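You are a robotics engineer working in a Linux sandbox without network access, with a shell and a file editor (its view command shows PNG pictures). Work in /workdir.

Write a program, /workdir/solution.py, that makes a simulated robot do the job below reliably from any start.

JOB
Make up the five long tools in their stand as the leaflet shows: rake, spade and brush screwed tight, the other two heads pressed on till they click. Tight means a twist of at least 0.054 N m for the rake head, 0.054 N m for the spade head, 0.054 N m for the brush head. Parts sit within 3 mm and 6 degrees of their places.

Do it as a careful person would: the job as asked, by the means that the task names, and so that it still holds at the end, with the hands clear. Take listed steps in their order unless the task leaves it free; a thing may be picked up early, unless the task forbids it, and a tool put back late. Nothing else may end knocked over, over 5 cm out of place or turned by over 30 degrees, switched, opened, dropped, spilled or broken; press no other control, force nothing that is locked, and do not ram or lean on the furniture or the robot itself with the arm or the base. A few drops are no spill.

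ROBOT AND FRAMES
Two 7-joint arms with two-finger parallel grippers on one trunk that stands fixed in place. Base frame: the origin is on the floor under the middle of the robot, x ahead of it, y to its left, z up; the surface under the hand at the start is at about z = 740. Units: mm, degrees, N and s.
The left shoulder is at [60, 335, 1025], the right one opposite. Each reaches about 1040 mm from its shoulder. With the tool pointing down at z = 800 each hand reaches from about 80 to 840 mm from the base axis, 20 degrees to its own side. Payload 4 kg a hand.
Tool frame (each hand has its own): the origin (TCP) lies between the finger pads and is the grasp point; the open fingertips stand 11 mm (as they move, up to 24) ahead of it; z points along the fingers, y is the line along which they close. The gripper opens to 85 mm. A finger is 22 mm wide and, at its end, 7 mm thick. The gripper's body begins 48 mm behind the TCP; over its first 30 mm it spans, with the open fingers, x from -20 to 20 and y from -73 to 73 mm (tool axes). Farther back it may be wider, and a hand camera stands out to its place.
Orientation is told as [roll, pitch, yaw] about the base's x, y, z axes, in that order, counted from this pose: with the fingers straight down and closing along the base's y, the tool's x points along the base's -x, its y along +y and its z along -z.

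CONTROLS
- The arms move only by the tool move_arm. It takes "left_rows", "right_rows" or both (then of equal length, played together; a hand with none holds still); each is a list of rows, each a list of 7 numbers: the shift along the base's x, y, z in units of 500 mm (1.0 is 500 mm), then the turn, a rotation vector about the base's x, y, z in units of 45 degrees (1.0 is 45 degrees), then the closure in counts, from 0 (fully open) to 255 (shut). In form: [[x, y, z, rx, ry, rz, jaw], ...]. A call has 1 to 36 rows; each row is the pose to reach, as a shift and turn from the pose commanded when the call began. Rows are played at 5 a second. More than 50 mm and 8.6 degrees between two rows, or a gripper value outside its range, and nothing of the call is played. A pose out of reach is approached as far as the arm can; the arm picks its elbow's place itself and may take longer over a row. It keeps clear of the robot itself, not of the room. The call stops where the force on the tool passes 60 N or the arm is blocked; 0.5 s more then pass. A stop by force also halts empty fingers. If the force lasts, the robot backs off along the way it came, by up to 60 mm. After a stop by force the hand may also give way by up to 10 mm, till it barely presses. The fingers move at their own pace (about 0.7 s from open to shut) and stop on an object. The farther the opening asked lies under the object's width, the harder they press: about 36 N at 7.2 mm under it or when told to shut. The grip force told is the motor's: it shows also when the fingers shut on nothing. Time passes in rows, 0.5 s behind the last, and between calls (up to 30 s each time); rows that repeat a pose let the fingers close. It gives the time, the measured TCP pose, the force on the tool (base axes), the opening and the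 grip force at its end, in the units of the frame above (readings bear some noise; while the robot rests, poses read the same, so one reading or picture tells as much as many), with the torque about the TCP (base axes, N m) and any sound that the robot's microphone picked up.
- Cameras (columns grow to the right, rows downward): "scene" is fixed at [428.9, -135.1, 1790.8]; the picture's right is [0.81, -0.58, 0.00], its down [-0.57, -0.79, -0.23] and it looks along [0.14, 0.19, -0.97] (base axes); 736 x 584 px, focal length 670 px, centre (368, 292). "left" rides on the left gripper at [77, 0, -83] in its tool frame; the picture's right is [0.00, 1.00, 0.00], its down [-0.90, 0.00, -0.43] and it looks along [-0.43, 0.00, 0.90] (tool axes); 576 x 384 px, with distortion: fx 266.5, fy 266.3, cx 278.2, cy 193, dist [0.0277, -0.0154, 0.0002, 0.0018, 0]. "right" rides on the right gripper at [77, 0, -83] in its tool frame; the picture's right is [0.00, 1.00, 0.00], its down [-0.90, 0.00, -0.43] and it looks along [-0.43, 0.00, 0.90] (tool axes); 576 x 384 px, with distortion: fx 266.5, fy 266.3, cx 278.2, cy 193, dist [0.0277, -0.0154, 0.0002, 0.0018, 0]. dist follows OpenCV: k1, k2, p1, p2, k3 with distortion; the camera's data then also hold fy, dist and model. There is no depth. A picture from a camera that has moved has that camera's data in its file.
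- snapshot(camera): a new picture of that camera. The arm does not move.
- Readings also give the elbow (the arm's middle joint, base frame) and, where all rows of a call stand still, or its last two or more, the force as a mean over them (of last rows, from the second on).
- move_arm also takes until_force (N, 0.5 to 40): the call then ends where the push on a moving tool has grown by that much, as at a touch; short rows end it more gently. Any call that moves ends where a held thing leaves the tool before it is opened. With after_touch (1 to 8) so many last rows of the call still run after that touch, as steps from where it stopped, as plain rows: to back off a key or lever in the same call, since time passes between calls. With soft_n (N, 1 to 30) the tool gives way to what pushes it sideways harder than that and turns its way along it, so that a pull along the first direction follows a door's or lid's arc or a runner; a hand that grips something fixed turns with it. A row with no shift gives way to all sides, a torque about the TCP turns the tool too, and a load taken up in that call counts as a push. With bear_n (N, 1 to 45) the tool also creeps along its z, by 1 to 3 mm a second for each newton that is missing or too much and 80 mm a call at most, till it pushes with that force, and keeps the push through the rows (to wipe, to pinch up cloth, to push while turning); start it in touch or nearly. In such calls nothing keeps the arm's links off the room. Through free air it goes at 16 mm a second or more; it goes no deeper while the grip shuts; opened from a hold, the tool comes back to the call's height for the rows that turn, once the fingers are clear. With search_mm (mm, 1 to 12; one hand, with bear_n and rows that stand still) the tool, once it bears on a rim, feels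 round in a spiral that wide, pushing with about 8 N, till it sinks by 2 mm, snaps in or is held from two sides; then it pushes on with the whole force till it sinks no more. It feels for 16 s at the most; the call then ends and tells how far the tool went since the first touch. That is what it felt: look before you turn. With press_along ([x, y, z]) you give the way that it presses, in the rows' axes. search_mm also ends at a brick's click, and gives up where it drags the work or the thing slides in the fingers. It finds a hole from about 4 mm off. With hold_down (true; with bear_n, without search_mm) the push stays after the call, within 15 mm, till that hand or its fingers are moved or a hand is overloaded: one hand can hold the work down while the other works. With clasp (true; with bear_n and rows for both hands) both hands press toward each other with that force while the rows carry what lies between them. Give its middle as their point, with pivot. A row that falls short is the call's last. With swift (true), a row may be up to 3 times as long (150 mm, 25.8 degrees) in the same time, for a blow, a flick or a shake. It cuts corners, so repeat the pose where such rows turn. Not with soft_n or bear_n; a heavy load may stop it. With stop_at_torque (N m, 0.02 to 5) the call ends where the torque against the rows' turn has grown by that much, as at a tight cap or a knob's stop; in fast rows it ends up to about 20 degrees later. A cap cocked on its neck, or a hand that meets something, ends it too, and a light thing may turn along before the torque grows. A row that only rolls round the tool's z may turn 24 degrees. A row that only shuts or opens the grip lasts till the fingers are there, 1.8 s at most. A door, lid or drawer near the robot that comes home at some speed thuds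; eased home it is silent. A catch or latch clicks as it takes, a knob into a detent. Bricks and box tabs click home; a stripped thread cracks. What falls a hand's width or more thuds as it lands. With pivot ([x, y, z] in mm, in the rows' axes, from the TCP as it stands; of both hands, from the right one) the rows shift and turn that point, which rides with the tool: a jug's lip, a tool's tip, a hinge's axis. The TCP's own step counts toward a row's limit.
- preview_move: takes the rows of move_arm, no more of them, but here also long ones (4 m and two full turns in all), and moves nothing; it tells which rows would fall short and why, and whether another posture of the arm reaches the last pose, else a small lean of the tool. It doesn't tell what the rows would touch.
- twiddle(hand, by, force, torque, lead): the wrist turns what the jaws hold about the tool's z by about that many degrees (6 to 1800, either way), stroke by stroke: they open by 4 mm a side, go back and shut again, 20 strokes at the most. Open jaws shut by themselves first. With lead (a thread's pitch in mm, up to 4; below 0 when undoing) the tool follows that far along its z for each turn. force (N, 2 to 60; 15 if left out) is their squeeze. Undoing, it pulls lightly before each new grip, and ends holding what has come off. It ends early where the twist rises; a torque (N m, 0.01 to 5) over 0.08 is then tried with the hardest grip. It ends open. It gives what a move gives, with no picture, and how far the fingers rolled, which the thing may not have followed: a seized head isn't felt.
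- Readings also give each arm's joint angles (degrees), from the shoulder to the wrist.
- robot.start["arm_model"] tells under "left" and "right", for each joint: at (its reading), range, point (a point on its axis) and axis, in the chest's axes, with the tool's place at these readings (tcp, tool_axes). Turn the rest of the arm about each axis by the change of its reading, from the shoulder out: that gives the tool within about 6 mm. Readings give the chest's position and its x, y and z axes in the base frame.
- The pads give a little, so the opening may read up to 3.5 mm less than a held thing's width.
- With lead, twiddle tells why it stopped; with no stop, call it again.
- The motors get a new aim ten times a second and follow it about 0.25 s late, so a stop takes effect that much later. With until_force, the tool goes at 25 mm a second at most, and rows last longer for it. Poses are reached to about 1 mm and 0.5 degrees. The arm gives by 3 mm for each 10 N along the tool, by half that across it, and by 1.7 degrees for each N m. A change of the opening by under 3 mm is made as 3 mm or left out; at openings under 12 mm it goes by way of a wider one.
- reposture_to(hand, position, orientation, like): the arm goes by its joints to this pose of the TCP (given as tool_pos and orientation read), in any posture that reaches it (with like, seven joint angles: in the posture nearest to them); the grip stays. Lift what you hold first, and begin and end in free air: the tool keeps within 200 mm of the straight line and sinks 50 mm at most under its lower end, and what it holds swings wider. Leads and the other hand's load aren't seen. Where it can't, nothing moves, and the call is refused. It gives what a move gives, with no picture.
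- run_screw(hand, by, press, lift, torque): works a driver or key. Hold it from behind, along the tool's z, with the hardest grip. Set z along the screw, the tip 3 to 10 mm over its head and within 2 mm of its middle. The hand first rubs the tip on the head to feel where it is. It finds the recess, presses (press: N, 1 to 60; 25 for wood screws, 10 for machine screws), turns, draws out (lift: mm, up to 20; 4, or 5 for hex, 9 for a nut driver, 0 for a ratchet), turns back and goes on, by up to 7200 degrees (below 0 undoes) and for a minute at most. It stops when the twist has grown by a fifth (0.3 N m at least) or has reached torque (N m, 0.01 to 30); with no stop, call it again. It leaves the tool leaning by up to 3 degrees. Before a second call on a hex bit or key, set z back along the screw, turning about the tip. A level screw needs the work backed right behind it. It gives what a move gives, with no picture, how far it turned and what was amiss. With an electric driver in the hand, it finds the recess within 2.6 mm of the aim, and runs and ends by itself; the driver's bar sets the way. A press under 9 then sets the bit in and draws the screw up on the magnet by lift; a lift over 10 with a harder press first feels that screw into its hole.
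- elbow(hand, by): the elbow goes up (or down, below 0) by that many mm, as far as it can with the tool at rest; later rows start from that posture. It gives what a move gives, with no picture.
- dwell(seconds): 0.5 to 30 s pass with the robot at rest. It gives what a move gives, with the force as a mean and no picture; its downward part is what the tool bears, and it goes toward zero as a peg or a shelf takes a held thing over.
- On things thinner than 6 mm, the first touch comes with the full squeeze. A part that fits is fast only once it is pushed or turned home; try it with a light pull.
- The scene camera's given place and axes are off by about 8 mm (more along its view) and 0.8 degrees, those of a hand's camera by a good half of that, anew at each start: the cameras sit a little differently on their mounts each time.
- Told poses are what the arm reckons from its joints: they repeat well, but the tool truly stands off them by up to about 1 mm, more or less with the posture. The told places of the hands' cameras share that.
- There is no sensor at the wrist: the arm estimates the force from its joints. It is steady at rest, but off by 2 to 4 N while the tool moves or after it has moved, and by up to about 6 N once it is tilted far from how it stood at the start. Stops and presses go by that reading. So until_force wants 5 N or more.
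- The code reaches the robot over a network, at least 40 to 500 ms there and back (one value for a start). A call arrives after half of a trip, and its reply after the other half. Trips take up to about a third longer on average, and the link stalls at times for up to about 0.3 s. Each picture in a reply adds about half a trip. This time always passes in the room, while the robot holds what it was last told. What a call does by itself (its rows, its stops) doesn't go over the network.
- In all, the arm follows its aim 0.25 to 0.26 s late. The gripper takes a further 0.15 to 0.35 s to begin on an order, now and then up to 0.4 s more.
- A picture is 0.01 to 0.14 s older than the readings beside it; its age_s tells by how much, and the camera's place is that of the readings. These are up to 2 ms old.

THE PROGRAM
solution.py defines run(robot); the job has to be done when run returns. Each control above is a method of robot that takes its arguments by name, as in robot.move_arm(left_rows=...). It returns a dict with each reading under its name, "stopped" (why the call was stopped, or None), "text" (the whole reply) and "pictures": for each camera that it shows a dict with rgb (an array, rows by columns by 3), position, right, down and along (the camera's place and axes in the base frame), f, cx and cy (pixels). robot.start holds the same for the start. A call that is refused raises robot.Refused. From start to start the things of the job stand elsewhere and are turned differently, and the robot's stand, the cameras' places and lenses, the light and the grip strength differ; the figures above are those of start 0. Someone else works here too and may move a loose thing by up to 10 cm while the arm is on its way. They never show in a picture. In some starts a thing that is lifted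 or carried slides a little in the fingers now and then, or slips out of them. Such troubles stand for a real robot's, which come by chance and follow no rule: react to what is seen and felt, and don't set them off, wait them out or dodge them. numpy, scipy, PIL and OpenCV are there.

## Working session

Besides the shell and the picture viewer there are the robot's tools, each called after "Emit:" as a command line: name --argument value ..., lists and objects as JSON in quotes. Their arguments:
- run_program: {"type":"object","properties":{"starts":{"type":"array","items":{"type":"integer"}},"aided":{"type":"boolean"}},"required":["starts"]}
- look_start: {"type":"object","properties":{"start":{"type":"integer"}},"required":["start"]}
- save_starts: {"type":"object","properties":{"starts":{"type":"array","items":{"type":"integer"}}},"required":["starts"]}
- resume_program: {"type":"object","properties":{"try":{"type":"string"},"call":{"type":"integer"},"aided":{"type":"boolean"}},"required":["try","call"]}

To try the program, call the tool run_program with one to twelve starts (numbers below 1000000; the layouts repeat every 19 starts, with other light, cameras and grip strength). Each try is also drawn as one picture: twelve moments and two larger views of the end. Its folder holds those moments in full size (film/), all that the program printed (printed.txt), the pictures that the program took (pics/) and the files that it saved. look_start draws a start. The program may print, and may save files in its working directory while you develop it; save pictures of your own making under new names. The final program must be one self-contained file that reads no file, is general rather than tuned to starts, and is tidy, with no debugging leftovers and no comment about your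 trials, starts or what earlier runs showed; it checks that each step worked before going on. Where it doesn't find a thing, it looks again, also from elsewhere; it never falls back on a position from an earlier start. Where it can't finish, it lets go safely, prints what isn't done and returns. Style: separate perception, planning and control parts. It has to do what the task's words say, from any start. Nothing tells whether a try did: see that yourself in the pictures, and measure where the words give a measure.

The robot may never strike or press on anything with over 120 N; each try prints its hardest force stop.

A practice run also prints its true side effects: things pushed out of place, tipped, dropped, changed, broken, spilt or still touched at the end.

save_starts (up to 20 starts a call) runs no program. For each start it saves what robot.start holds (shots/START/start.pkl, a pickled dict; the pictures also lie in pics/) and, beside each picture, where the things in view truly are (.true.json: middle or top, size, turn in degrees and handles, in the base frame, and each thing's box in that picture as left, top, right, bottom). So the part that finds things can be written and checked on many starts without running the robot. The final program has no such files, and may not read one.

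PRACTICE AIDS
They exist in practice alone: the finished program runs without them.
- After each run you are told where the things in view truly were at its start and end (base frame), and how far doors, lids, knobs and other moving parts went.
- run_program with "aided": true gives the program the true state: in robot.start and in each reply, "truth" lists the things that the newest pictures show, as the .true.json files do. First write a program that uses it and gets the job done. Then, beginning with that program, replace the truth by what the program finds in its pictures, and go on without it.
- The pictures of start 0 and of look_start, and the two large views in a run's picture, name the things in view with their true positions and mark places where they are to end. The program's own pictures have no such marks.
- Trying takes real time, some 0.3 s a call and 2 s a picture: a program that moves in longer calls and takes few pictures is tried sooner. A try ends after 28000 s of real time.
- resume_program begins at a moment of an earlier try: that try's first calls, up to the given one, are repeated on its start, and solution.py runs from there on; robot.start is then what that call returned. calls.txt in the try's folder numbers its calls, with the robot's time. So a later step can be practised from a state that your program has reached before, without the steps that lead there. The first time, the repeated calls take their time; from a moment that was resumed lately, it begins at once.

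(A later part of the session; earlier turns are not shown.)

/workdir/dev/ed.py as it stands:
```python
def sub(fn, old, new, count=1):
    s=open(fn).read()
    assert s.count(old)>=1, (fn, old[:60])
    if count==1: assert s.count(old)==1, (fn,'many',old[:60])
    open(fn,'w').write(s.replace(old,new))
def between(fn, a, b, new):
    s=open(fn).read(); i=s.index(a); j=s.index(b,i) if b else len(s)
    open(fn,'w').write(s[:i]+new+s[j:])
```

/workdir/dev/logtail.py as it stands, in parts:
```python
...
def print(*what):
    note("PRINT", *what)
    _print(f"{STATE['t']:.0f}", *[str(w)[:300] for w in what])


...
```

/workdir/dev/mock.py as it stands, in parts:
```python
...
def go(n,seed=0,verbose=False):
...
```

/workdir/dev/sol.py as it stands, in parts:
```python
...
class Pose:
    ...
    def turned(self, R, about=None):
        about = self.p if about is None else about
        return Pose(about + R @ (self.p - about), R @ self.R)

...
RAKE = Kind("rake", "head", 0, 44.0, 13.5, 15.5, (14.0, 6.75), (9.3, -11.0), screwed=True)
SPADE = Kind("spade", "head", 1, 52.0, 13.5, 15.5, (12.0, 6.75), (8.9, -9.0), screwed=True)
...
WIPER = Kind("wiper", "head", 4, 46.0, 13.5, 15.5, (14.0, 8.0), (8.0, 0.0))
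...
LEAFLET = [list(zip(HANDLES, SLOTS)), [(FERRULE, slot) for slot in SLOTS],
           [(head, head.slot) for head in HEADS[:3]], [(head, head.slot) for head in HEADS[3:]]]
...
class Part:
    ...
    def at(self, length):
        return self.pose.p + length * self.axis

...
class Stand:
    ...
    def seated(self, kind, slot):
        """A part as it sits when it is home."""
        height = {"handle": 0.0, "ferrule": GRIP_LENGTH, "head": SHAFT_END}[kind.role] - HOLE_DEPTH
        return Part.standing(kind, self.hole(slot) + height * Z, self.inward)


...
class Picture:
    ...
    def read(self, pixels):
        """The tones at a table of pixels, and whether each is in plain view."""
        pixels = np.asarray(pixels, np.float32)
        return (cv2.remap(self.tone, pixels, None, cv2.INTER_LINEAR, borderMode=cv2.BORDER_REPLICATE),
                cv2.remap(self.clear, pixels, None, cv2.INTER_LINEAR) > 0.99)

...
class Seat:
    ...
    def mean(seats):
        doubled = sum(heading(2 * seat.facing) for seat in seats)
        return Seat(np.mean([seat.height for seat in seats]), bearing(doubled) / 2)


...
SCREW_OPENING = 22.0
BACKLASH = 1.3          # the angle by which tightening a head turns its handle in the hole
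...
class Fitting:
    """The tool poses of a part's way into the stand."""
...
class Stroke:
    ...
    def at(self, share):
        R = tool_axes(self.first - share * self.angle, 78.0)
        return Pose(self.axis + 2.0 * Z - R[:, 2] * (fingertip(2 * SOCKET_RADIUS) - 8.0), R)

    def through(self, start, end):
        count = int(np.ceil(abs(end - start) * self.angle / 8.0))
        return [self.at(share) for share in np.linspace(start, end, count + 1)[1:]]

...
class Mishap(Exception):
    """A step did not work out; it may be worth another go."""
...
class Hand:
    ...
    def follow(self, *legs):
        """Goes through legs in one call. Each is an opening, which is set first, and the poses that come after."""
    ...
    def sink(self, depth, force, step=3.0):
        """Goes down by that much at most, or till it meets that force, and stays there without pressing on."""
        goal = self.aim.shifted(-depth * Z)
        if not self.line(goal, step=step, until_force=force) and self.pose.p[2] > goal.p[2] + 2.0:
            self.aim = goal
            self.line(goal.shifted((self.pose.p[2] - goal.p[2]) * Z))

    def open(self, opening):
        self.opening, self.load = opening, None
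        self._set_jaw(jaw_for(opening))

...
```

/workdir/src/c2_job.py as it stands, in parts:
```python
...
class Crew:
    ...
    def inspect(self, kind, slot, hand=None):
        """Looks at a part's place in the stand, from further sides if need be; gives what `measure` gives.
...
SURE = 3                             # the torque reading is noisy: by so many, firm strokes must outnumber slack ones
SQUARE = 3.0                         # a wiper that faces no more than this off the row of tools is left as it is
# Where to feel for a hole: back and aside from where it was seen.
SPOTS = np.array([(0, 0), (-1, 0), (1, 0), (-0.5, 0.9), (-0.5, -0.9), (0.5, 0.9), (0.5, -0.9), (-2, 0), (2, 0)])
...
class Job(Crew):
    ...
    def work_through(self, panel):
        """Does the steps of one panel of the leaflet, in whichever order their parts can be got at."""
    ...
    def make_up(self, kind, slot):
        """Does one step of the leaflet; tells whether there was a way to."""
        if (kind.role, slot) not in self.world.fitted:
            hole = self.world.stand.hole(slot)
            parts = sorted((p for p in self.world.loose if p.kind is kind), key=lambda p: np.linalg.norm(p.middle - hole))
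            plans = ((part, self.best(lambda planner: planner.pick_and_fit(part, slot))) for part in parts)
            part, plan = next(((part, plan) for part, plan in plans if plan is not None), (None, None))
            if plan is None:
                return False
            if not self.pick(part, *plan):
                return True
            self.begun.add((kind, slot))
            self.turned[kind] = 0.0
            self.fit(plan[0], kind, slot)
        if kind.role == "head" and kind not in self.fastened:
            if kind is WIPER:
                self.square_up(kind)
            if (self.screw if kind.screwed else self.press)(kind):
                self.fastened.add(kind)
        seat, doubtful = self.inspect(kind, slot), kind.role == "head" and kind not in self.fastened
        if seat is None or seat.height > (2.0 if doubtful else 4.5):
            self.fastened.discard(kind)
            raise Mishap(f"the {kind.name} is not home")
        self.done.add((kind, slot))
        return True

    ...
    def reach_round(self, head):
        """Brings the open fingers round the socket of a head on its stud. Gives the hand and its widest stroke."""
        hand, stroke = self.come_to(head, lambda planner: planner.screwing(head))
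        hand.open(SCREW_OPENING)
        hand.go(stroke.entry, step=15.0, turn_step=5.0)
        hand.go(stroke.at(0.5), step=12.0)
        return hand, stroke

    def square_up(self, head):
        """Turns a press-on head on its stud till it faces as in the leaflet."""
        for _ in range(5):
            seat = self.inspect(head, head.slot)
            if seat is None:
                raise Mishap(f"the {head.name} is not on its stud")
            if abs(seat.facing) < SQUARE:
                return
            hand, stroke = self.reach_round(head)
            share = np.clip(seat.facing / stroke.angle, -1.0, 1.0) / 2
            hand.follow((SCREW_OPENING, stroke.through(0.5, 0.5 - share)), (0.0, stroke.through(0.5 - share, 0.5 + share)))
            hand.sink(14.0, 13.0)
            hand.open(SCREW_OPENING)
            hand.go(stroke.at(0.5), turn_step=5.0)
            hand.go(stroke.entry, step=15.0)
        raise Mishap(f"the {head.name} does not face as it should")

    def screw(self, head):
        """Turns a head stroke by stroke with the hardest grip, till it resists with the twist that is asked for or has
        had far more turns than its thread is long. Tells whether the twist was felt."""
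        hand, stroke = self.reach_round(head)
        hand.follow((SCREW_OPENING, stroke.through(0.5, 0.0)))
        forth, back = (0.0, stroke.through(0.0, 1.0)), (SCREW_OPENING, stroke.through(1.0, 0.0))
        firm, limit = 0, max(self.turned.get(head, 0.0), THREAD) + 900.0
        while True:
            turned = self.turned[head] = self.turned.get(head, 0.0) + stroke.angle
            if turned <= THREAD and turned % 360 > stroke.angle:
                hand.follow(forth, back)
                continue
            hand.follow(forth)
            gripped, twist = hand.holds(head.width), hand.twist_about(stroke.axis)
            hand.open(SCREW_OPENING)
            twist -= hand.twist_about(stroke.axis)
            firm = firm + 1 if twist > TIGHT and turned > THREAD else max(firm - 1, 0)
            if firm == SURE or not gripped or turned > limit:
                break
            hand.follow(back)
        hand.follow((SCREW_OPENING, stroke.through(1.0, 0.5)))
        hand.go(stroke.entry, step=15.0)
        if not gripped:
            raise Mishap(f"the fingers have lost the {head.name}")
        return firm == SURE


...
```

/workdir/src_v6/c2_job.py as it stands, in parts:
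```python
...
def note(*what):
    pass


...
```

Emit:
run_program --starts '[412,413,414,415,416,417,418,420,421,424,429,430]' --aided false

```text
start 412: the program ran to its end; ended at 2321 s after 990 calls; force stops 0; side effects: none; picture: runs/051_start412/film.png
truly, at the start (base frame, mm): tool stand middle [741.0, 59.0, 761.0], turned 92.0 degrees; red tool handle middle [578.0, 51.0, 748.0], turned -96.0 degrees; ferrule middle [785.0, 426.0, 747.0], turned -161.0 degrees; yellow tool handle middle [592.0, 243.0, 748.0], turned -90.0 degrees; ferrule middle [584.0, 405.0, 747.0], turned 98.0 degrees; green tool handle middle [595.0, 0.0, 748.0], turned -90.0 degrees; ferrule middle [744.0, 359.0, 747.0], turned -38.0 degrees; blue tool handle middle [591.0, 162.0, 748.0], turned -82.0 degrees; ferrule middle [658.0, 490.0, 747.0], turned 93.0 degrees; white tool handle middle [577.0, 117.0, 748.0], turned -90.0 degrees; ferrule middle [565.0, 366.0, 747.0], turned 2.0 degrees; rake head middle [849.0, 102.0, 745.0], turned -10.0 degrees; spade head middle [532.0, -55.0, 745.0], turned -32.0 degrees; brush head middle [629.0, -247.0, 747.0], turned 101.0 degrees; tamper head middle [718.0, -191.0, 751.0], turned 19.0 degrees; wiper head middle [603.0, -125.0, 748.0], turned -55.0 degrees
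truly, at the end (base frame, mm): tool stand middle [741.0, 59.0, 761.0], turned 92.0 degrees; red tool handle middle [736.0, -51.0, 830.0], turned -91.0 degrees; ferrule middle [733.0, 59.0, 837.0], turned 153.0 degrees; yellow tool handle middle [734.0, 4.0, 830.0], turned -91.0 degrees; ferrule middle [731.0, 114.0, 837.0], turned 55.0 degrees; green tool handle middle [733.0, 59.0, 830.0], turned -91.0 degrees; ferrule middle [736.0, -51.0, 837.0], turned -81.0 degrees; blue tool handle middle [731.0, 114.0, 830.0], turned -88.0 degrees; ferrule middle [729.0, 169.0, 837.0], turned 35.0 degrees; white tool handle middle [729.0, 169.0, 830.0], turned -88.0 degrees; ferrule middle [734.0, 4.0, 837.0], turned -43.0 degrees; rake head middle [736.0, -51.0, 922.0], turned 93.0 degrees; spade head middle [734.0, 4.0, 926.0], turned 100.0 degrees; brush head middle [733.0, 59.0, 920.0], turned -164.0 degrees; tamper head middle [732.0, 113.0, 921.0], turned -179.0 degrees; wiper head middle [729.0, 169.0, 923.0], turned 90.0 degrees
Setback: the fingers did not get the white handle as they should.
Setback: the spade has tipped in the fingers.
All five tools are made up.

start 413: the program ran to its end; ended at 1883 s after 855 calls; force stops 0; side effects: none; picture: runs/051_start413/film.png
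truly, at the start (base frame, mm): tool stand middle [649.0, 60.0, 761.0], turned -92.0 degrees; red tool handle middle [490.0, -9.0, 748.0], turned -84.0 degrees; ferrule middle [638.0, 341.0, 747.0], turned -96.0 degrees; yellow tool handle middle [493.0, 154.0, 748.0], turned -85.0 degrees; ferrule middle [419.0, 337.0, 747.0], turned 22.0 degrees; green tool handle middle [495.0, -50.0, 748.0], turned -90.0 degrees; ferrule middle [751.0, 50.0, 747.0], turned 24.0 degrees; blue tool handle middle [498.0, 89.0, 748.0], turned -88.0 degrees; ferrule middle [744.0, 184.0, 747.0], turned 53.0 degrees; white tool handle middle [477.0, 42.0, 748.0], turned -91.0 degrees; ferrule middle [441.0, 253.0, 747.0], turned -53.0 degrees; rake head middle [417.0, -197.0, 745.0], turned -170.0 degrees; spade head middle [644.0, -156.0, 745.0], turned -135.0 degrees; brush head middle [535.0, -299.0, 747.0], turned 107.0 degrees; tamper head middle [418.0, -138.0, 752.0], turned -152.0 degrees; wiper head middle [551.0, -150.0, 748.0], turned -32.0 degrees
truly, at the end (base frame, mm): tool stand middle [649.0, 60.0, 761.0], turned -92.0 degrees; red tool handle middle [661.0, 170.0, 830.0], turned -91.0 degrees; ferrule middle [657.0, 61.0, 837.0], turned -146.0 degrees; yellow tool handle middle [659.0, 115.0, 830.0], turned -94.0 degrees; ferrule middle [653.0, -50.0, 837.0], turned -54.0 degrees; green tool handle middle [657.0, 60.0, 830.0], turned -94.0 degrees; ferrule middle [659.0, 115.0, 837.0], turned 110.0 degrees; blue tool handle middle [655.0, 5.0, 830.0], turned -92.0 degrees; ferrule middle [661.0, 171.0, 837.0], turned 142.0 degrees; white tool handle middle [653.0, -50.0, 830.0], turned -92.0 degrees; ferrule middle [654.0, 5.0, 837.0], turned -115.0 degrees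; rake head middle [661.0, 170.0, 922.0], turned 90.0 degrees; spade head middle [659.0, 115.0, 926.0], turned 89.0 degrees; brush head middle [657.0, 60.0, 920.0], turned 168.0 degrees; tamper head middle [655.0, 5.0, 921.0], turned 163.0 degrees; wiper head middle [653.0, -50.0, 923.0], turned 88.0 degrees
All five tools are made up.

start 414: the program ran to its end; ended at 1717 s after 857 calls; force stops 0; side effects: none; picture: runs/051_start414/film.png
truly, at the start (base frame, mm): tool stand middle [721.0, 13.0, 761.0], turned -103.0 degrees; red tool handle middle [546.0, -40.0, 748.0], turned -96.0 degrees; ferrule middle [610.0, 239.0, 747.0], turned -44.0 degrees; yellow tool handle middle [540.0, 101.0, 748.0], turned -102.0 degrees; ferrule middle [644.0, 273.0, 747.0], turned 1.0 degrees; green tool handle middle [602.0, -170.0, 748.0], turned -95.0 degrees; ferrule middle [488.0, 193.0, 747.0], turned 171.0 degrees; blue tool handle middle [528.0, 34.0, 748.0], turned -88.0 degrees; ferrule middle [663.0, 225.0, 747.0], turned -54.0 degrees; white tool handle middle [545.0, 0.0, 748.0], turned -90.0 degrees; ferrule middle [735.0, 259.0, 747.0], turned 143.0 degrees; rake head middle [790.0, -322.0, 745.0], turned 4.0 degrees; spade head middle [472.0, -171.0, 745.0], turned 148.0 degrees; brush head middle [715.0, -313.0, 747.0], turned -163.0 degrees; tamper head middle [544.0, -251.0, 751.0], turned -105.0 degrees; wiper head middle [627.0, -332.0, 748.0], turned 114.0 degrees
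truly, at the end (base frame, mm): tool stand middle [721.0, 13.0, 761.0], turned -104.0 degrees; red tool handle middle [754.0, 118.0, 830.0], turned -103.0 degrees; ferrule middle [729.0, 12.0, 837.0], turned -72.0 degrees; yellow tool handle middle [741.0, 65.0, 830.0], turned -106.0 degrees; ferrule middle [715.0, -42.0, 837.0], turned -42.0 degrees; green tool handle middle [729.0, 11.0, 830.0], turned -105.0 degrees; ferrule middle [703.0, -96.0, 837.0], turned 157.0 degrees; blue tool handle middle [715.0, -42.0, 830.0], turned -104.0 degrees; ferrule middle [754.0, 119.0, 837.0], turned -66.0 degrees; white tool handle middle [703.0, -96.0, 830.0], turned -104.0 degrees; ferrule middle [741.0, 65.0, 837.0], turned 112.0 degrees; rake head middle [754.0, 118.0, 922.0], turned 77.0 degrees; spade head middle [741.0, 65.0, 926.0], turned 77.0 degrees; brush head middle [729.0, 11.0, 920.0], turned 158.0 degrees; tamper head middle [715.0, -42.0, 921.0], turned 155.0 degrees; wiper head middle [703.0, -96.0, 923.0], turned 77.0 degrees
All five tools are made up.

start 415: the program ran to its end; ended at 1795 s after 925 calls; force stops 0; side effects: none; picture: runs/051_start415/film.png
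truly, at the start (base frame, mm): tool stand middle [649.0, 42.0, 761.0], turned -88.0 degrees; red tool handle middle [508.0, -38.0, 748.0], turned -92.0 degrees; ferrule middle [546.0, 189.0, 747.0], turned 92.0 degrees; yellow tool handle middle [502.0, 96.0, 748.0], turned -91.0 degrees; ferrule middle [565.0, 325.0, 747.0], turned -63.0 degrees; green tool handle middle [490.0, -107.0, 748.0], turned -103.0 degrees; ferrule middle [683.0, 271.0, 747.0], turned -114.0 degrees; blue tool handle middle [469.0, 44.0, 748.0], turned -80.0 degrees; ferrule middle [608.0, 309.0, 747.0], turned 55.0 degrees; white tool handle middle [495.0, 0.0, 748.0], turned -90.0 degrees; ferrule middle [545.0, 275.0, 747.0], turned -180.0 degrees; rake head middle [582.0, -317.0, 745.0], turned -157.0 degrees; spade head middle [715.0, -270.0, 745.0], turned 171.0 degrees; brush head middle [633.0, -230.0, 747.0], turned 95.0 degrees; tamper head middle [540.0, -208.0, 751.0], turned 175.0 degrees; wiper head middle [450.0, -206.0, 748.0], turned 131.0 degrees
truly, at the end (base frame, mm): tool stand middle [649.0, 43.0, 761.0], turned -89.0 degrees; red tool handle middle [654.0, 153.0, 830.0], turned -88.0 degrees; ferrule middle [654.0, 153.0, 837.0], turned 80.0 degrees; yellow tool handle middle [655.0, 98.0, 830.0], turned -90.0 degrees; ferrule middle [656.0, 43.0, 837.0], turned -107.0 degrees; green tool handle middle [657.0, 43.0, 830.0], turned -89.0 degrees; ferrule middle [659.0, -67.0, 837.0], turned 59.0 degrees; blue tool handle middle [658.0, -12.0, 830.0], turned -88.0 degrees; ferrule middle [655.0, 98.0, 837.0], turned 26.0 degrees; white tool handle middle [659.0, -67.0, 830.0], turned -89.0 degrees; ferrule middle [659.0, -12.0, 837.0], turned 122.0 degrees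; rake head middle [654.0, 153.0, 922.0], turned 92.0 degrees; spade head middle [655.0, 98.0, 926.0], turned 91.0 degrees; brush head middle [657.0, 43.0, 920.0], turned 174.0 degrees; tamper head middle [659.0, -12.0, 921.0], turned 171.0 degrees; wiper head middle [659.0, -67.0, 923.0], turned 91.0 degrees
Setback: the ferrule has slipped out.
All five tools are made up.

start 416: the program ran to its end; ended at 2034 s after 908 calls; force stops 0; side effects: none; picture: runs/051_start416/film.png
truly, at the start (base frame, mm): tool stand middle [682.0, -61.0, 761.0], turned -99.0 degrees; red tool handle middle [482.0, -94.0, 748.0], turned -93.0 degrees; ferrule middle [591.0, 62.0, 747.0], turned 80.0 degrees; yellow tool handle middle [471.0, 86.0, 748.0], turned -80.0 degrees; ferrule middle [569.0, 159.0, 747.0], turned 169.0 degrees; green tool handle middle [496.0, -141.0, 748.0], turned -96.0 degrees; ferrule middle [747.0, 199.0, 747.0], turned -12.0 degrees; blue tool handle middle [487.0, -8.0, 748.0], turned -96.0 degrees; ferrule middle [581.0, 102.0, 747.0], turned 151.0 degrees; white tool handle middle [474.0, -50.0, 748.0], turned -90.0 degrees; ferrule middle [637.0, 122.0, 747.0], turned 54.0 degrees; rake head middle [421.0, -286.0, 745.0], turned 116.0 degrees; spade head middle [772.0, -266.0, 745.0], turned -56.0 degrees; brush head middle [586.0, -290.0, 747.0], turned 110.0 degrees; tamper head middle [520.0, -275.0, 751.0], turned 4.0 degrees; wiper head middle [609.0, -400.0, 748.0], turned 126.0 degrees
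truly, at the end (base frame, mm): tool stand middle [682.0, -61.0, 761.0], turned -99.0 degrees; red tool handle middle [707.0, 47.0, 830.0], turned -101.0 degrees; ferrule middle [690.0, -61.0, 837.0], turned 81.0 degrees; yellow tool handle middle [698.0, -8.0, 830.0], turned -102.0 degrees; ferrule middle [680.0, -116.0, 837.0], turned 160.0 degrees; green tool handle middle [690.0, -62.0, 830.0], turned -101.0 degrees; ferrule middle [671.0, -170.0, 837.0], turned -66.0 degrees; blue tool handle middle [680.0, -116.0, 830.0], turned -99.0 degrees; ferrule middle [699.0, -7.0, 837.0], turned 66.0 degrees; white tool handle middle [671.0, -171.0, 830.0], turned -99.0 degrees; ferrule middle [708.0, 47.0, 837.0], turned 43.0 degrees; rake head middle [707.0, 47.0, 922.0], turned 81.0 degrees; spade head middle [698.0, -8.0, 926.0], turned 80.0 degrees; brush head middle [690.0, -62.0, 920.0], turned 154.0 degrees; tamper head middle [680.0, -116.0, 921.0], turned -180.0 degrees; wiper head middle [671.0, -171.0, 923.0], turned 80.0 degrees
Setback: the fingers did not get the ferrule as they should.
All five tools are made up.

start 417: the program ran to its end; ended at 1663 s after 875 calls; force stops 0; side effects: none; picture: runs/051_start417/film.png
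truly, at the start (base frame, mm): tool stand middle [658.0, 76.0, 761.0], turned -90.0 degrees; red tool handle middle [502.0, -1.0, 748.0], turned -86.0 degrees; ferrule middle [716.0, 281.0, 747.0], turned 136.0 degrees; yellow tool handle middle [510.0, 228.0, 748.0], turned -76.0 degrees; ferrule middle [619.0, 407.0, 747.0], turned -14.0 degrees; green tool handle middle [496.0, -95.0, 748.0], turned -102.0 degrees; ferrule middle [494.0, 170.0, 747.0], turned 6.0 degrees; blue tool handle middle [476.0, 129.0, 748.0], turned -85.0 degrees; ferrule middle [507.0, 352.0, 747.0], turned -106.0 degrees; white tool handle middle [518.0, 75.0, 748.0], turned -86.0 degrees; ferrule middle [544.0, 323.0, 747.0], turned 112.0 degrees; rake head middle [620.0, -121.0, 745.0], turned -147.0 degrees; spade head middle [514.0, -158.0, 745.0], turned 77.0 degrees; brush head middle [571.0, -278.0, 747.0], turned 152.0 degrees; tamper head middle [748.0, -255.0, 751.0], turned -4.0 degrees; wiper head middle [691.0, -149.0, 748.0], turned -124.0 degrees
truly, at the end (base frame, mm): tool stand middle [658.0, 76.0, 761.0], turned -90.0 degrees; red tool handle middle [666.0, 186.0, 830.0], turned -91.0 degrees; ferrule middle [666.0, 186.0, 837.0], turned 180.0 degrees; yellow tool handle middle [666.0, 131.0, 830.0], turned -92.0 degrees; ferrule middle [666.0, 21.0, 837.0], turned -59.0 degrees; green tool handle middle [666.0, 76.0, 830.0], turned -91.0 degrees; ferrule middle [666.0, 132.0, 837.0], turned -39.0 degrees; blue tool handle middle [665.0, 21.0, 830.0], turned -90.0 degrees; ferrule middle [665.0, -34.0, 837.0], turned -129.0 degrees; white tool handle middle [665.0, -34.0, 830.0], turned -90.0 degrees; ferrule middle [666.0, 77.0, 837.0], turned 51.0 degrees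; rake head middle [666.0, 186.0, 922.0], turned 87.0 degrees; spade head middle [666.0, 131.0, 926.0], turned 90.0 degrees; brush head middle [666.0, 76.0, 920.0], turned 171.0 degrees; tamper head middle [665.0, 21.0, 921.0], turned 176.0 degrees; wiper head middle [665.0, -34.0, 923.0], turned 89.0 degrees
Setback: the fingers did not get the ferrule as they should.
All five tools are made up.

start 418: the program ran to its end; ended at 1676 s after 836 calls; force stops 0; side effects: none; picture: runs/051_start418/film.png
truly, at the start (base frame, mm): tool stand middle [697.0, -33.0, 761.0], turned -96.0 degrees; red tool handle middle [540.0, -37.0, 748.0], turned -94.0 degrees; ferrule middle [721.0, 176.0, 747.0], turned -27.0 degrees; yellow tool handle middle [529.0, 101.0, 748.0], turned -86.0 degrees; ferrule middle [782.0, 318.0, 747.0], turned -53.0 degrees; green tool handle middle [520.0, -84.0, 748.0], turned -92.0 degrees; ferrule middle [431.0, 9.0, 747.0], turned -123.0 degrees; blue tool handle middle [533.0, 58.0, 748.0], turned -85.0 degrees; ferrule middle [622.0, 143.0, 747.0], turned -64.0 degrees; white tool handle middle [545.0, 0.0, 748.0], turned -90.0 degrees; ferrule middle [553.0, 227.0, 747.0], turned 42.0 degrees; rake head middle [797.0, -1.0, 745.0], turned 146.0 degrees; spade head middle [652.0, -228.0, 745.0], turned 94.0 degrees; brush head middle [572.0, -188.0, 747.0], turned 147.0 degrees; tamper head middle [689.0, -328.0, 751.0], turned 179.0 degrees; wiper head middle [544.0, -318.0, 748.0], turned 98.0 degrees
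truly, at the end (base frame, mm): tool stand middle [697.0, -33.0, 761.0], turned -96.0 degrees; red tool handle middle [716.0, 75.0, 830.0], turned -95.0 degrees; ferrule middle [716.0, 76.0, 837.0], turned -33.0 degrees; yellow tool handle middle [711.0, 20.0, 830.0], turned -96.0 degrees; ferrule middle [694.0, -144.0, 837.0], turned -119.0 degrees; green tool handle middle [705.0, -34.0, 830.0], turned -96.0 degrees; ferrule middle [705.0, -34.0, 837.0], turned -130.0 degrees; blue tool handle middle [699.0, -89.0, 830.0], turned -96.0 degrees; ferrule middle [710.0, 21.0, 837.0], turned -69.0 degrees; white tool handle middle [693.0, -144.0, 830.0], turned -96.0 degrees; ferrule middle [699.0, -89.0, 837.0], turned 22.0 degrees; rake head middle [716.0, 75.0, 922.0], turned 88.0 degrees; spade head middle [711.0, 20.0, 926.0], turned 88.0 degrees; brush head middle [705.0, -34.0, 920.0], turned 164.0 degrees; tamper head middle [699.0, -89.0, 921.0], turned 167.0 degrees; wiper head middle [695.0, -144.0, 923.0], turned 84.0 degrees
All five tools are made up.

start 420: the program ran to its end; ended at 1855 s after 835 calls; force stops 0; side effects: none; picture: runs/051_start420/film.png
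truly, at the start (base frame, mm): tool stand middle [714.0, 27.0, 761.0], turned -103.0 degrees; red tool handle middle [522.0, -60.0, 748.0], turned -88.0 degrees; ferrule middle [441.0, 23.0, 747.0], turned -166.0 degrees; yellow tool handle middle [538.0, 102.0, 748.0], turned -95.0 degrees; ferrule middle [532.0, 279.0, 747.0], turned -116.0 degrees; green tool handle middle [545.0, -100.0, 748.0], turned -90.0 degrees; ferrule middle [700.0, 294.0, 747.0], turned -55.0 degrees; blue tool handle middle [546.0, 45.0, 748.0], turned -80.0 degrees; ferrule middle [454.0, 221.0, 747.0], turned 166.0 degrees; white tool handle middle [545.0, -14.0, 748.0], turned -90.0 degrees; ferrule middle [617.0, 282.0, 747.0], turned -66.0 degrees; rake head middle [608.0, -155.0, 745.0], turned 174.0 degrees; spade head middle [512.0, -315.0, 745.0], turned 27.0 degrees; brush head middle [706.0, -412.0, 747.0], turned 68.0 degrees; tamper head middle [761.0, -256.0, 751.0], turned 84.0 degrees; wiper head middle [647.0, -303.0, 748.0], turned -77.0 degrees
truly, at the end (base frame, mm): tool stand middle [714.0, 27.0, 761.0], turned -103.0 degrees; red tool handle middle [747.0, 132.0, 830.0], turned -103.0 degrees; ferrule middle [722.0, 26.0, 837.0], turned 178.0 degrees; yellow tool handle middle [734.0, 78.0, 830.0], turned -105.0 degrees; ferrule middle [709.0, -29.0, 837.0], turned -129.0 degrees; green tool handle middle [722.0, 25.0, 830.0], turned -105.0 degrees; ferrule middle [747.0, 132.0, 837.0], turned -68.0 degrees; blue tool handle middle [709.0, -28.0, 830.0], turned -103.0 degrees; ferrule middle [695.0, -82.0, 837.0], turned 152.0 degrees; white tool handle middle [696.0, -82.0, 830.0], turned -103.0 degrees; ferrule middle [734.0, 79.0, 837.0], turned -111.0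 degrees; rake head middle [747.0, 132.0, 922.0], turned 79.0 degrees; spade head middle [734.0, 78.0, 926.0], turned 74.0 degrees; brush head middle [722.0, 25.0, 920.0], turned 175.0 degrees; tamper head middle [709.0, -28.0, 921.0], turned 167.0 degrees; wiper head middle [696.0, -82.0, 923.0], turned 76.0 degrees
All five tools are made up.

start 421: the program ran to its end; ended at 1721 s after 895 calls; force stops 0; side effects: none; picture: runs/051_start421/film.png
truly, at the start (base frame, mm): tool stand middle [659.0, 61.0, 761.0], turned -101.0 degrees; red tool handle middle [493.0, 50.0, 748.0], turned -80.0 degrees; ferrule middle [559.0, 241.0, 747.0], turned 118.0 degrees; yellow tool handle middle [487.0, 191.0, 748.0], turned -96.0 degrees; ferrule middle [619.0, 311.0, 747.0], turned 87.0 degrees; green tool handle middle [492.0, -16.0, 748.0], turned -91.0 degrees; ferrule middle [526.0, 419.0, 747.0], turned -45.0 degrees; blue tool handle middle [481.0, 148.0, 748.0], turned -92.0 degrees; ferrule middle [455.0, 365.0, 747.0], turned 161.0 degrees; white tool handle middle [466.0, 101.0, 748.0], turned -93.0 degrees; ferrule middle [560.0, 286.0, 747.0], turned -10.0 degrees; rake head middle [545.0, -148.0, 745.0], turned 50.0 degrees; spade head middle [701.0, -166.0, 745.0], turned -72.0 degrees; brush head middle [702.0, -254.0, 747.0], turned -170.0 degrees; tamper head middle [473.0, -87.0, 751.0], turned 103.0 degrees; wiper head middle [628.0, -201.0, 748.0], turned 31.0 degrees
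truly, at the end (base frame, mm): tool stand middle [659.0, 61.0, 761.0], turned -101.0 degrees; red tool handle middle [688.0, 168.0, 830.0], turned -101.0 degrees; ferrule middle [688.0, 168.0, 837.0], turned 107.0 degrees; yellow tool handle middle [677.0, 113.0, 830.0], turned -102.0 degrees; ferrule middle [678.0, 114.0, 837.0], turned 45.0 degrees; green tool handle middle [667.0, 59.0, 830.0], turned -102.0 degrees; ferrule middle [645.0, -49.0, 837.0], turned -87.0 degrees; blue tool handle middle [656.0, 6.0, 830.0], turned -101.0 degrees; ferrule middle [656.0, 6.0, 837.0], turned 120.0 degrees; white tool handle middle [645.0, -48.0, 830.0], turned -101.0 degrees; ferrule middle [667.0, 60.0, 837.0], turned -37.0 degrees; rake head middle [688.0, 168.0, 922.0], turned 81.0 degrees; spade head middle [677.0, 113.0, 926.0], turned 79.0 degrees; brush head middle [667.0, 59.0, 920.0], turned 151.0 degrees; tamper head middle [656.0, 6.0, 921.0], turned 178.0 degrees; wiper head middle [645.0, -48.0, 923.0], turned 78.0 degrees
All five tools are made up.

start 424: the program ran to its end; ended at 2209 s after 916 calls; force stops 0; side effects: none; picture: runs/051_start424/film.png
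truly, at the start (base frame, mm): tool stand middle [713.0, 157.0, 761.0], turned -91.0 degrees; red tool handle middle [533.0, 99.0, 748.0], turned -84.0 degrees; ferrule middle [618.0, 335.0, 747.0], turned -2.0 degrees; yellow tool handle middle [529.0, 274.0, 748.0], turned -93.0 degrees; ferrule middle [637.0, 293.0, 747.0], turned -106.0 degrees; green tool handle middle [545.0, 50.0, 748.0], turned -90.0 degrees; ferrule middle [578.0, 438.0, 747.0], turned -45.0 degrees; blue tool handle middle [566.0, 198.0, 748.0], turned -100.0 degrees; ferrule middle [529.0, 382.0, 747.0], turned -160.0 degrees; white tool handle middle [545.0, 150.0, 748.0], turned -90.0 degrees; ferrule middle [770.0, 343.0, 747.0], turned -155.0 degrees; rake head middle [700.0, -220.0, 745.0], turned 179.0 degrees; spade head middle [648.0, -37.0, 745.0], turned 93.0 degrees; brush head middle [533.0, 4.0, 747.0], turned 172.0 degrees; tamper head middle [537.0, -59.0, 752.0], turned -105.0 degrees; wiper head middle [721.0, -62.0, 748.0], turned 101.0 degrees
truly, at the end (base frame, mm): tool stand middle [713.0, 157.0, 761.0], turned -91.0 degrees; red tool handle middle [723.0, 268.0, 830.0], turned -91.0 degrees; ferrule middle [721.0, 158.0, 837.0], turned -36.0 degrees; yellow tool handle middle [722.0, 212.0, 830.0], turned -91.0 degrees; ferrule middle [722.0, 213.0, 837.0], turned -122.0 degrees; green tool handle middle [721.0, 157.0, 830.0], turned -94.0 degrees; ferrule middle [719.0, 47.0, 837.0], turned -106.0 degrees; blue tool handle middle [720.0, 103.0, 830.0], turned -91.0 degrees; ferrule middle [720.0, 103.0, 837.0], turned 139.0 degrees; white tool handle middle [719.0, 47.0, 830.0], turned -91.0 degrees; ferrule middle [723.0, 268.0, 837.0], turned -127.0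 degrees; rake head middle [723.0, 268.0, 922.0], turned 95.0 degrees; spade head middle [722.0, 212.0, 926.0], turned 89.0 degrees; brush head middle [721.0, 157.0, 920.0], turned -173.0 degrees; tamper head middle [720.0, 102.0, 921.0], turned 176.0 degrees; wiper head middle [720.0, 47.0, 923.0], turned 92.0 degrees
All five tools are made up.

start 429: the program ran to its end; ended at 1998 s after 882 calls; force stops 0; side effects: none; picture: runs/051_start429/film.png
truly, at the start (base frame, mm): tool stand middle [691.0, 166.0, 761.0], turned -94.0 degrees; red tool handle middle [518.0, 101.0, 748.0], turned -99.0 degrees; ferrule middle [766.0, 345.0, 747.0], turned -164.0 degrees; yellow tool handle middle [545.0, 250.0, 748.0], turned -90.0 degrees; ferrule middle [529.0, 306.0, 747.0], turned -107.0 degrees; green tool handle middle [543.0, 43.0, 748.0], turned -82.0 degrees; ferrule middle [676.0, 410.0, 747.0], turned 43.0 degrees; blue tool handle middle [539.0, 198.0, 748.0], turned -98.0 degrees; ferrule middle [639.0, 351.0, 747.0], turned 1.0 degrees; white tool handle middle [545.0, 150.0, 748.0], turned -90.0 degrees; ferrule middle [474.0, 405.0, 747.0], turned -171.0 degrees; rake head middle [580.0, -34.0, 745.0], turned 66.0 degrees; spade head middle [677.0, -91.0, 745.0], turned 98.0 degrees; brush head middle [538.0, -218.0, 747.0], turned -170.0 degrees; tamper head middle [796.0, -141.0, 751.0], turned -180.0 degrees; wiper head middle [746.0, -37.0, 748.0], turned -155.0 degrees
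truly, at the end (base frame, mm): tool stand middle [691.0, 166.0, 761.0], turned -94.0 degrees; red tool handle middle [707.0, 275.0, 830.0], turned -94.0 degrees; ferrule middle [706.0, 276.0, 837.0], turned -124.0 degrees; yellow tool handle middle [703.0, 220.0, 830.0], turned -96.0 degrees; ferrule middle [699.0, 166.0, 837.0], turned -172.0 degrees; green tool handle middle [699.0, 166.0, 830.0], turned -96.0 degrees; ferrule middle [695.0, 111.0, 837.0], turned -5.0 degrees; blue tool handle middle [695.0, 111.0, 830.0], turned -94.0 degrees; ferrule middle [703.0, 221.0, 837.0], turned -34.0 degrees; white tool handle middle [691.0, 56.0, 830.0], turned -94.0 degrees; ferrule middle [692.0, 56.0, 837.0], turned 109.0 degrees; rake head middle [707.0, 275.0, 922.0], turned 90.0 degrees; spade head middle [703.0, 220.0, 926.0], turned 84.0 degrees; brush head middle [699.0, 166.0, 920.0], turned 180.0 degrees; tamper head middle [695.0, 111.0, 921.0], turned 167.0 degrees; wiper head middle [691.0, 56.0, 923.0], turned 86.0 degrees
All five tools are made up.

start 430: the program ran to its end; ended at 1849 s after 949 calls; force stops 0; side effects: none; picture: runs/051_start430/film.png
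truly, at the start (base frame, mm): tool stand middle [686.0, 85.0, 761.0], turned -91.0 degrees; red tool handle middle [516.0, 56.0, 748.0], turned -87.0 degrees; ferrule middle [478.0, 301.0, 747.0], turned -82.0 degrees; yellow tool handle middle [643.0, 290.0, 748.0], turned -92.0 degrees; ferrule middle [668.0, 361.0, 747.0], turned -54.0 degrees; green tool handle middle [550.0, -14.0, 748.0], turned -111.0 degrees; ferrule middle [773.0, 124.0, 747.0], turned 155.0 degrees; blue tool handle middle [527.0, 158.0, 748.0], turned -83.0 degrees; ferrule middle [523.0, 255.0, 747.0], turned 95.0 degrees; white tool handle middle [521.0, 102.0, 748.0], turned -91.0 degrees; ferrule middle [787.0, 406.0, 747.0], turned 110.0 degrees; rake head middle [473.0, -129.0, 745.0], turned -103.0 degrees; spade head middle [621.0, -185.0, 745.0], turned 35.0 degrees; brush head middle [645.0, -114.0, 747.0], turned 104.0 degrees; tamper head middle [715.0, -167.0, 751.0], turned 65.0 degrees; wiper head middle [772.0, -10.0, 748.0], turned 34.0 degrees
truly, at the end (base frame, mm): tool stand middle [685.0, 85.0, 761.0], turned -91.0 degrees; red tool handle middle [696.0, 195.0, 830.0], turned -91.0 degrees; ferrule middle [692.0, 30.0, 837.0], turned -144.0 degrees; yellow tool handle middle [695.0, 140.0, 830.0], turned -93.0 degrees; ferrule middle [693.0, 86.0, 837.0], turned -103.0 degrees; green tool handle middle [693.0, 85.0, 830.0], turned -94.0 degrees; blue tool handle middle [692.0, 30.0, 830.0], turned -91.0 degrees; ferrule middle [695.0, 141.0, 837.0], turned 50.0 degrees; white tool handle middle [691.0, -25.0, 830.0], turned -91.0 degrees; ferrule middle [691.0, -25.0, 837.0], turned 63.0 degrees; spade head middle [695.0, 140.0, 926.0], turned 94.0 degrees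; brush head middle [693.0, 85.0, 920.0], turned 167.0 degrees; tamper head middle [692.0, 30.0, 921.0], turned 178.0 degrees; wiper head middle [691.0, -25.0, 923.0], turned 90.0 degrees
All five tools are made up.
```

```bash
cd /workdir/dev; cp -r ../src ../src_v10; cat > t99.py <<'E'
import glob,re,numpy as np,collections
from sol import wrap
A=collections.defaultdict(list);S=collections.defaultdict(list)
for run in sorted(glob.glob('/workdir/runs/04[13478]*')+glob.glob('/workdir/runs/050*')):
    T=open(run+'/trace.txt').read()
    for blk in re.split(r'\] (?=make_up|finish|take_stock)',T):
        if blk.startswith('make_up') and '] twist' in blk and blk.split()[1] in('rake','spade'):
            k=blk.split()[1]; tail=blk[blk.rfind('] twist'):]
            h=[(float(b),float(c)) for a,b,c in re.findall(r'refit_seated q (\S+) h \S+ f (\S+) true .*? yaw (\S+)',tail) if float(a)>0.3]
            if len(h)==2: A[k].append(np.mean([a-b for a,b in h])); S[k]+= [a-b for a,b in h]
for k in A: print(k,len(A[k]),np.mean(A[k]).round(2),np.std(A[k]).round(2),np.sort(A[k]).round(0).astype(int),'single',np.std(S[k]).round(1))
E
python t99.py
```

```text
rake 56 -0.47 0.94 [-3 -3 -2 -2 -2 -2 -2 -2 -1 -1 -1 -1 -1 -1 -1 -1 -1 -1 -1 -1 -1 -1 -1 -1
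 -1  0  0  0  0  0  0  0  0  0  0  0  0  0  0  0  0  0  0  0  0  0  0  0
  1  1  1  1  1  1  1  1] single 2.4
spade 56 0.07 1.09 [-2 -2 -2 -2 -1 -1 -1 -1 -1 -1 -1 -1 -1 -1 -1 -1 -1  0  0  0  0  0  0  0
  0  0  0  0  0  0  0  0  0  0  0  1  1  1  1  1  1  1  1  1  1  1  1  1
  1  1  1  1  2  2  2  4] single 2.5
```

```bash
cd /workdir/src; PYTHONPATH=../dev python - <<'E'
from ed import *
sub('c2_job.py','''            if kind is WIPER:
                self.square_up(kind)
''','''            if kind.bladed and not self.turned.get(kind):
                self.square_up(kind)
''')
between('c2_job.py','    def square_up(self, head):','    def screw(self, head):','''    def square_up(self, head):
        """Turns a head on its stud till it faces as in the leaflet. A screw-on head ends as it faced when its
        thread took, so it is lifted off the thread for that."""
        for _ in range(5):
            seat = self.inspect(head, head.slot)
            if seat is None:
                raise Mishap(f"the {head.name} is not on its stud")
            askew = seat.facing - BACKLASH * head.screwed
            if abs(askew) < SQUARE:
                return
            hand, stroke = self.reach_round(head)
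            share = np.clip(askew / stroke.angle, -1.0, 1.0) / 2
            raised = replace(stroke, axis=stroke.axis + OFF_THREAD * head.screwed * Z)
            hand.follow((SCREW_OPENING, stroke.through(0.5, 0.5 - share)), (0.0, [raised.at(0.5 - share)]),
                        (0.0, raised.through(0.5 - share, 0.5 + share)))
            hand.sink(14.0 + OFF_THREAD * head.screwed, 13.0)
            hand.open(SCREW_OPENING)
            hand.go(stroke.at(0.5), turn_step=5.0)
            hand.go(stroke.entry, step=15.0)
        raise Mishap(f"the {head.name} does not face as it should")

''')
sub('c2_job.py','''SQUARE = 3.0                         # a wiper that faces no more than this off the row of tools is left as it is
''','''SQUARE = 3.0                         # a blade that faces no more than this off the row of tools is left as it is
OFF_THREAD = 5.0                     # lifted by this much, a head is clear of its thread but still guided by the stud
''')
E
sed -n '/def square_up/,/def screw/p' c2_job.py | tail -8
cd ../dev; cat > facetail.py <<'E'
_of0 = Fitting.of
def _of(held, seated, swing):
    f = _of0(held, seated, swing + (STATE["force"] * (1 if seated.kind is RAKE else -1) if seated.kind in (RAKE, SPADE) else 0.0))
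    return replace(f, swing=swing)
Fitting.of = staticmethod(_of)
def _follow(self):
    self.work_through(LEAFLET[0][:2]); self.work_through(LEAFLET[2][:2])
Job.follow_leaflet = _follow
Job.clear_the_way = lambda self: None
_run2 = run
def run(robot):
    global OFF_THREAD
    rng = np.random.default_rng(int(abs(sum(robot.start["left_joint angles"] + robot.start["right_joint angles"])) * 10))
    STATE["force"] = float(rng.choice([-10.0, 10.0])); OFF_THREAD = float(rng.choice([3.0, 5.0, 5.0, 6.0]))
    note("LIFT", OFF_THREAD, STATE["force"])
    _run2(robot)
E
python build.py; python mock.py 0 13; python build.py logtail facetail
```

```text
                        (0.0, raised.through(0.5 - share, 0.5 + share)))
            hand.sink(14.0 + OFF_THREAD * head.screwed, 13.0)
            hand.open(SCREW_OPENING)
            hand.go(stroke.at(0.5), turn_step=5.0)
            hand.go(stroke.entry, step=15.0)
        raise Mishap(f"the {head.name} does not face as it should")

    def screw(self, head):
2325 lines
13 15 sim 1284 cpu 14 rak:r DOWN gre:l-5 rak:r scr:r80 spa:r scr:r55 bru:r scr:r55 tam:r wip:r OK
2508 lines
```

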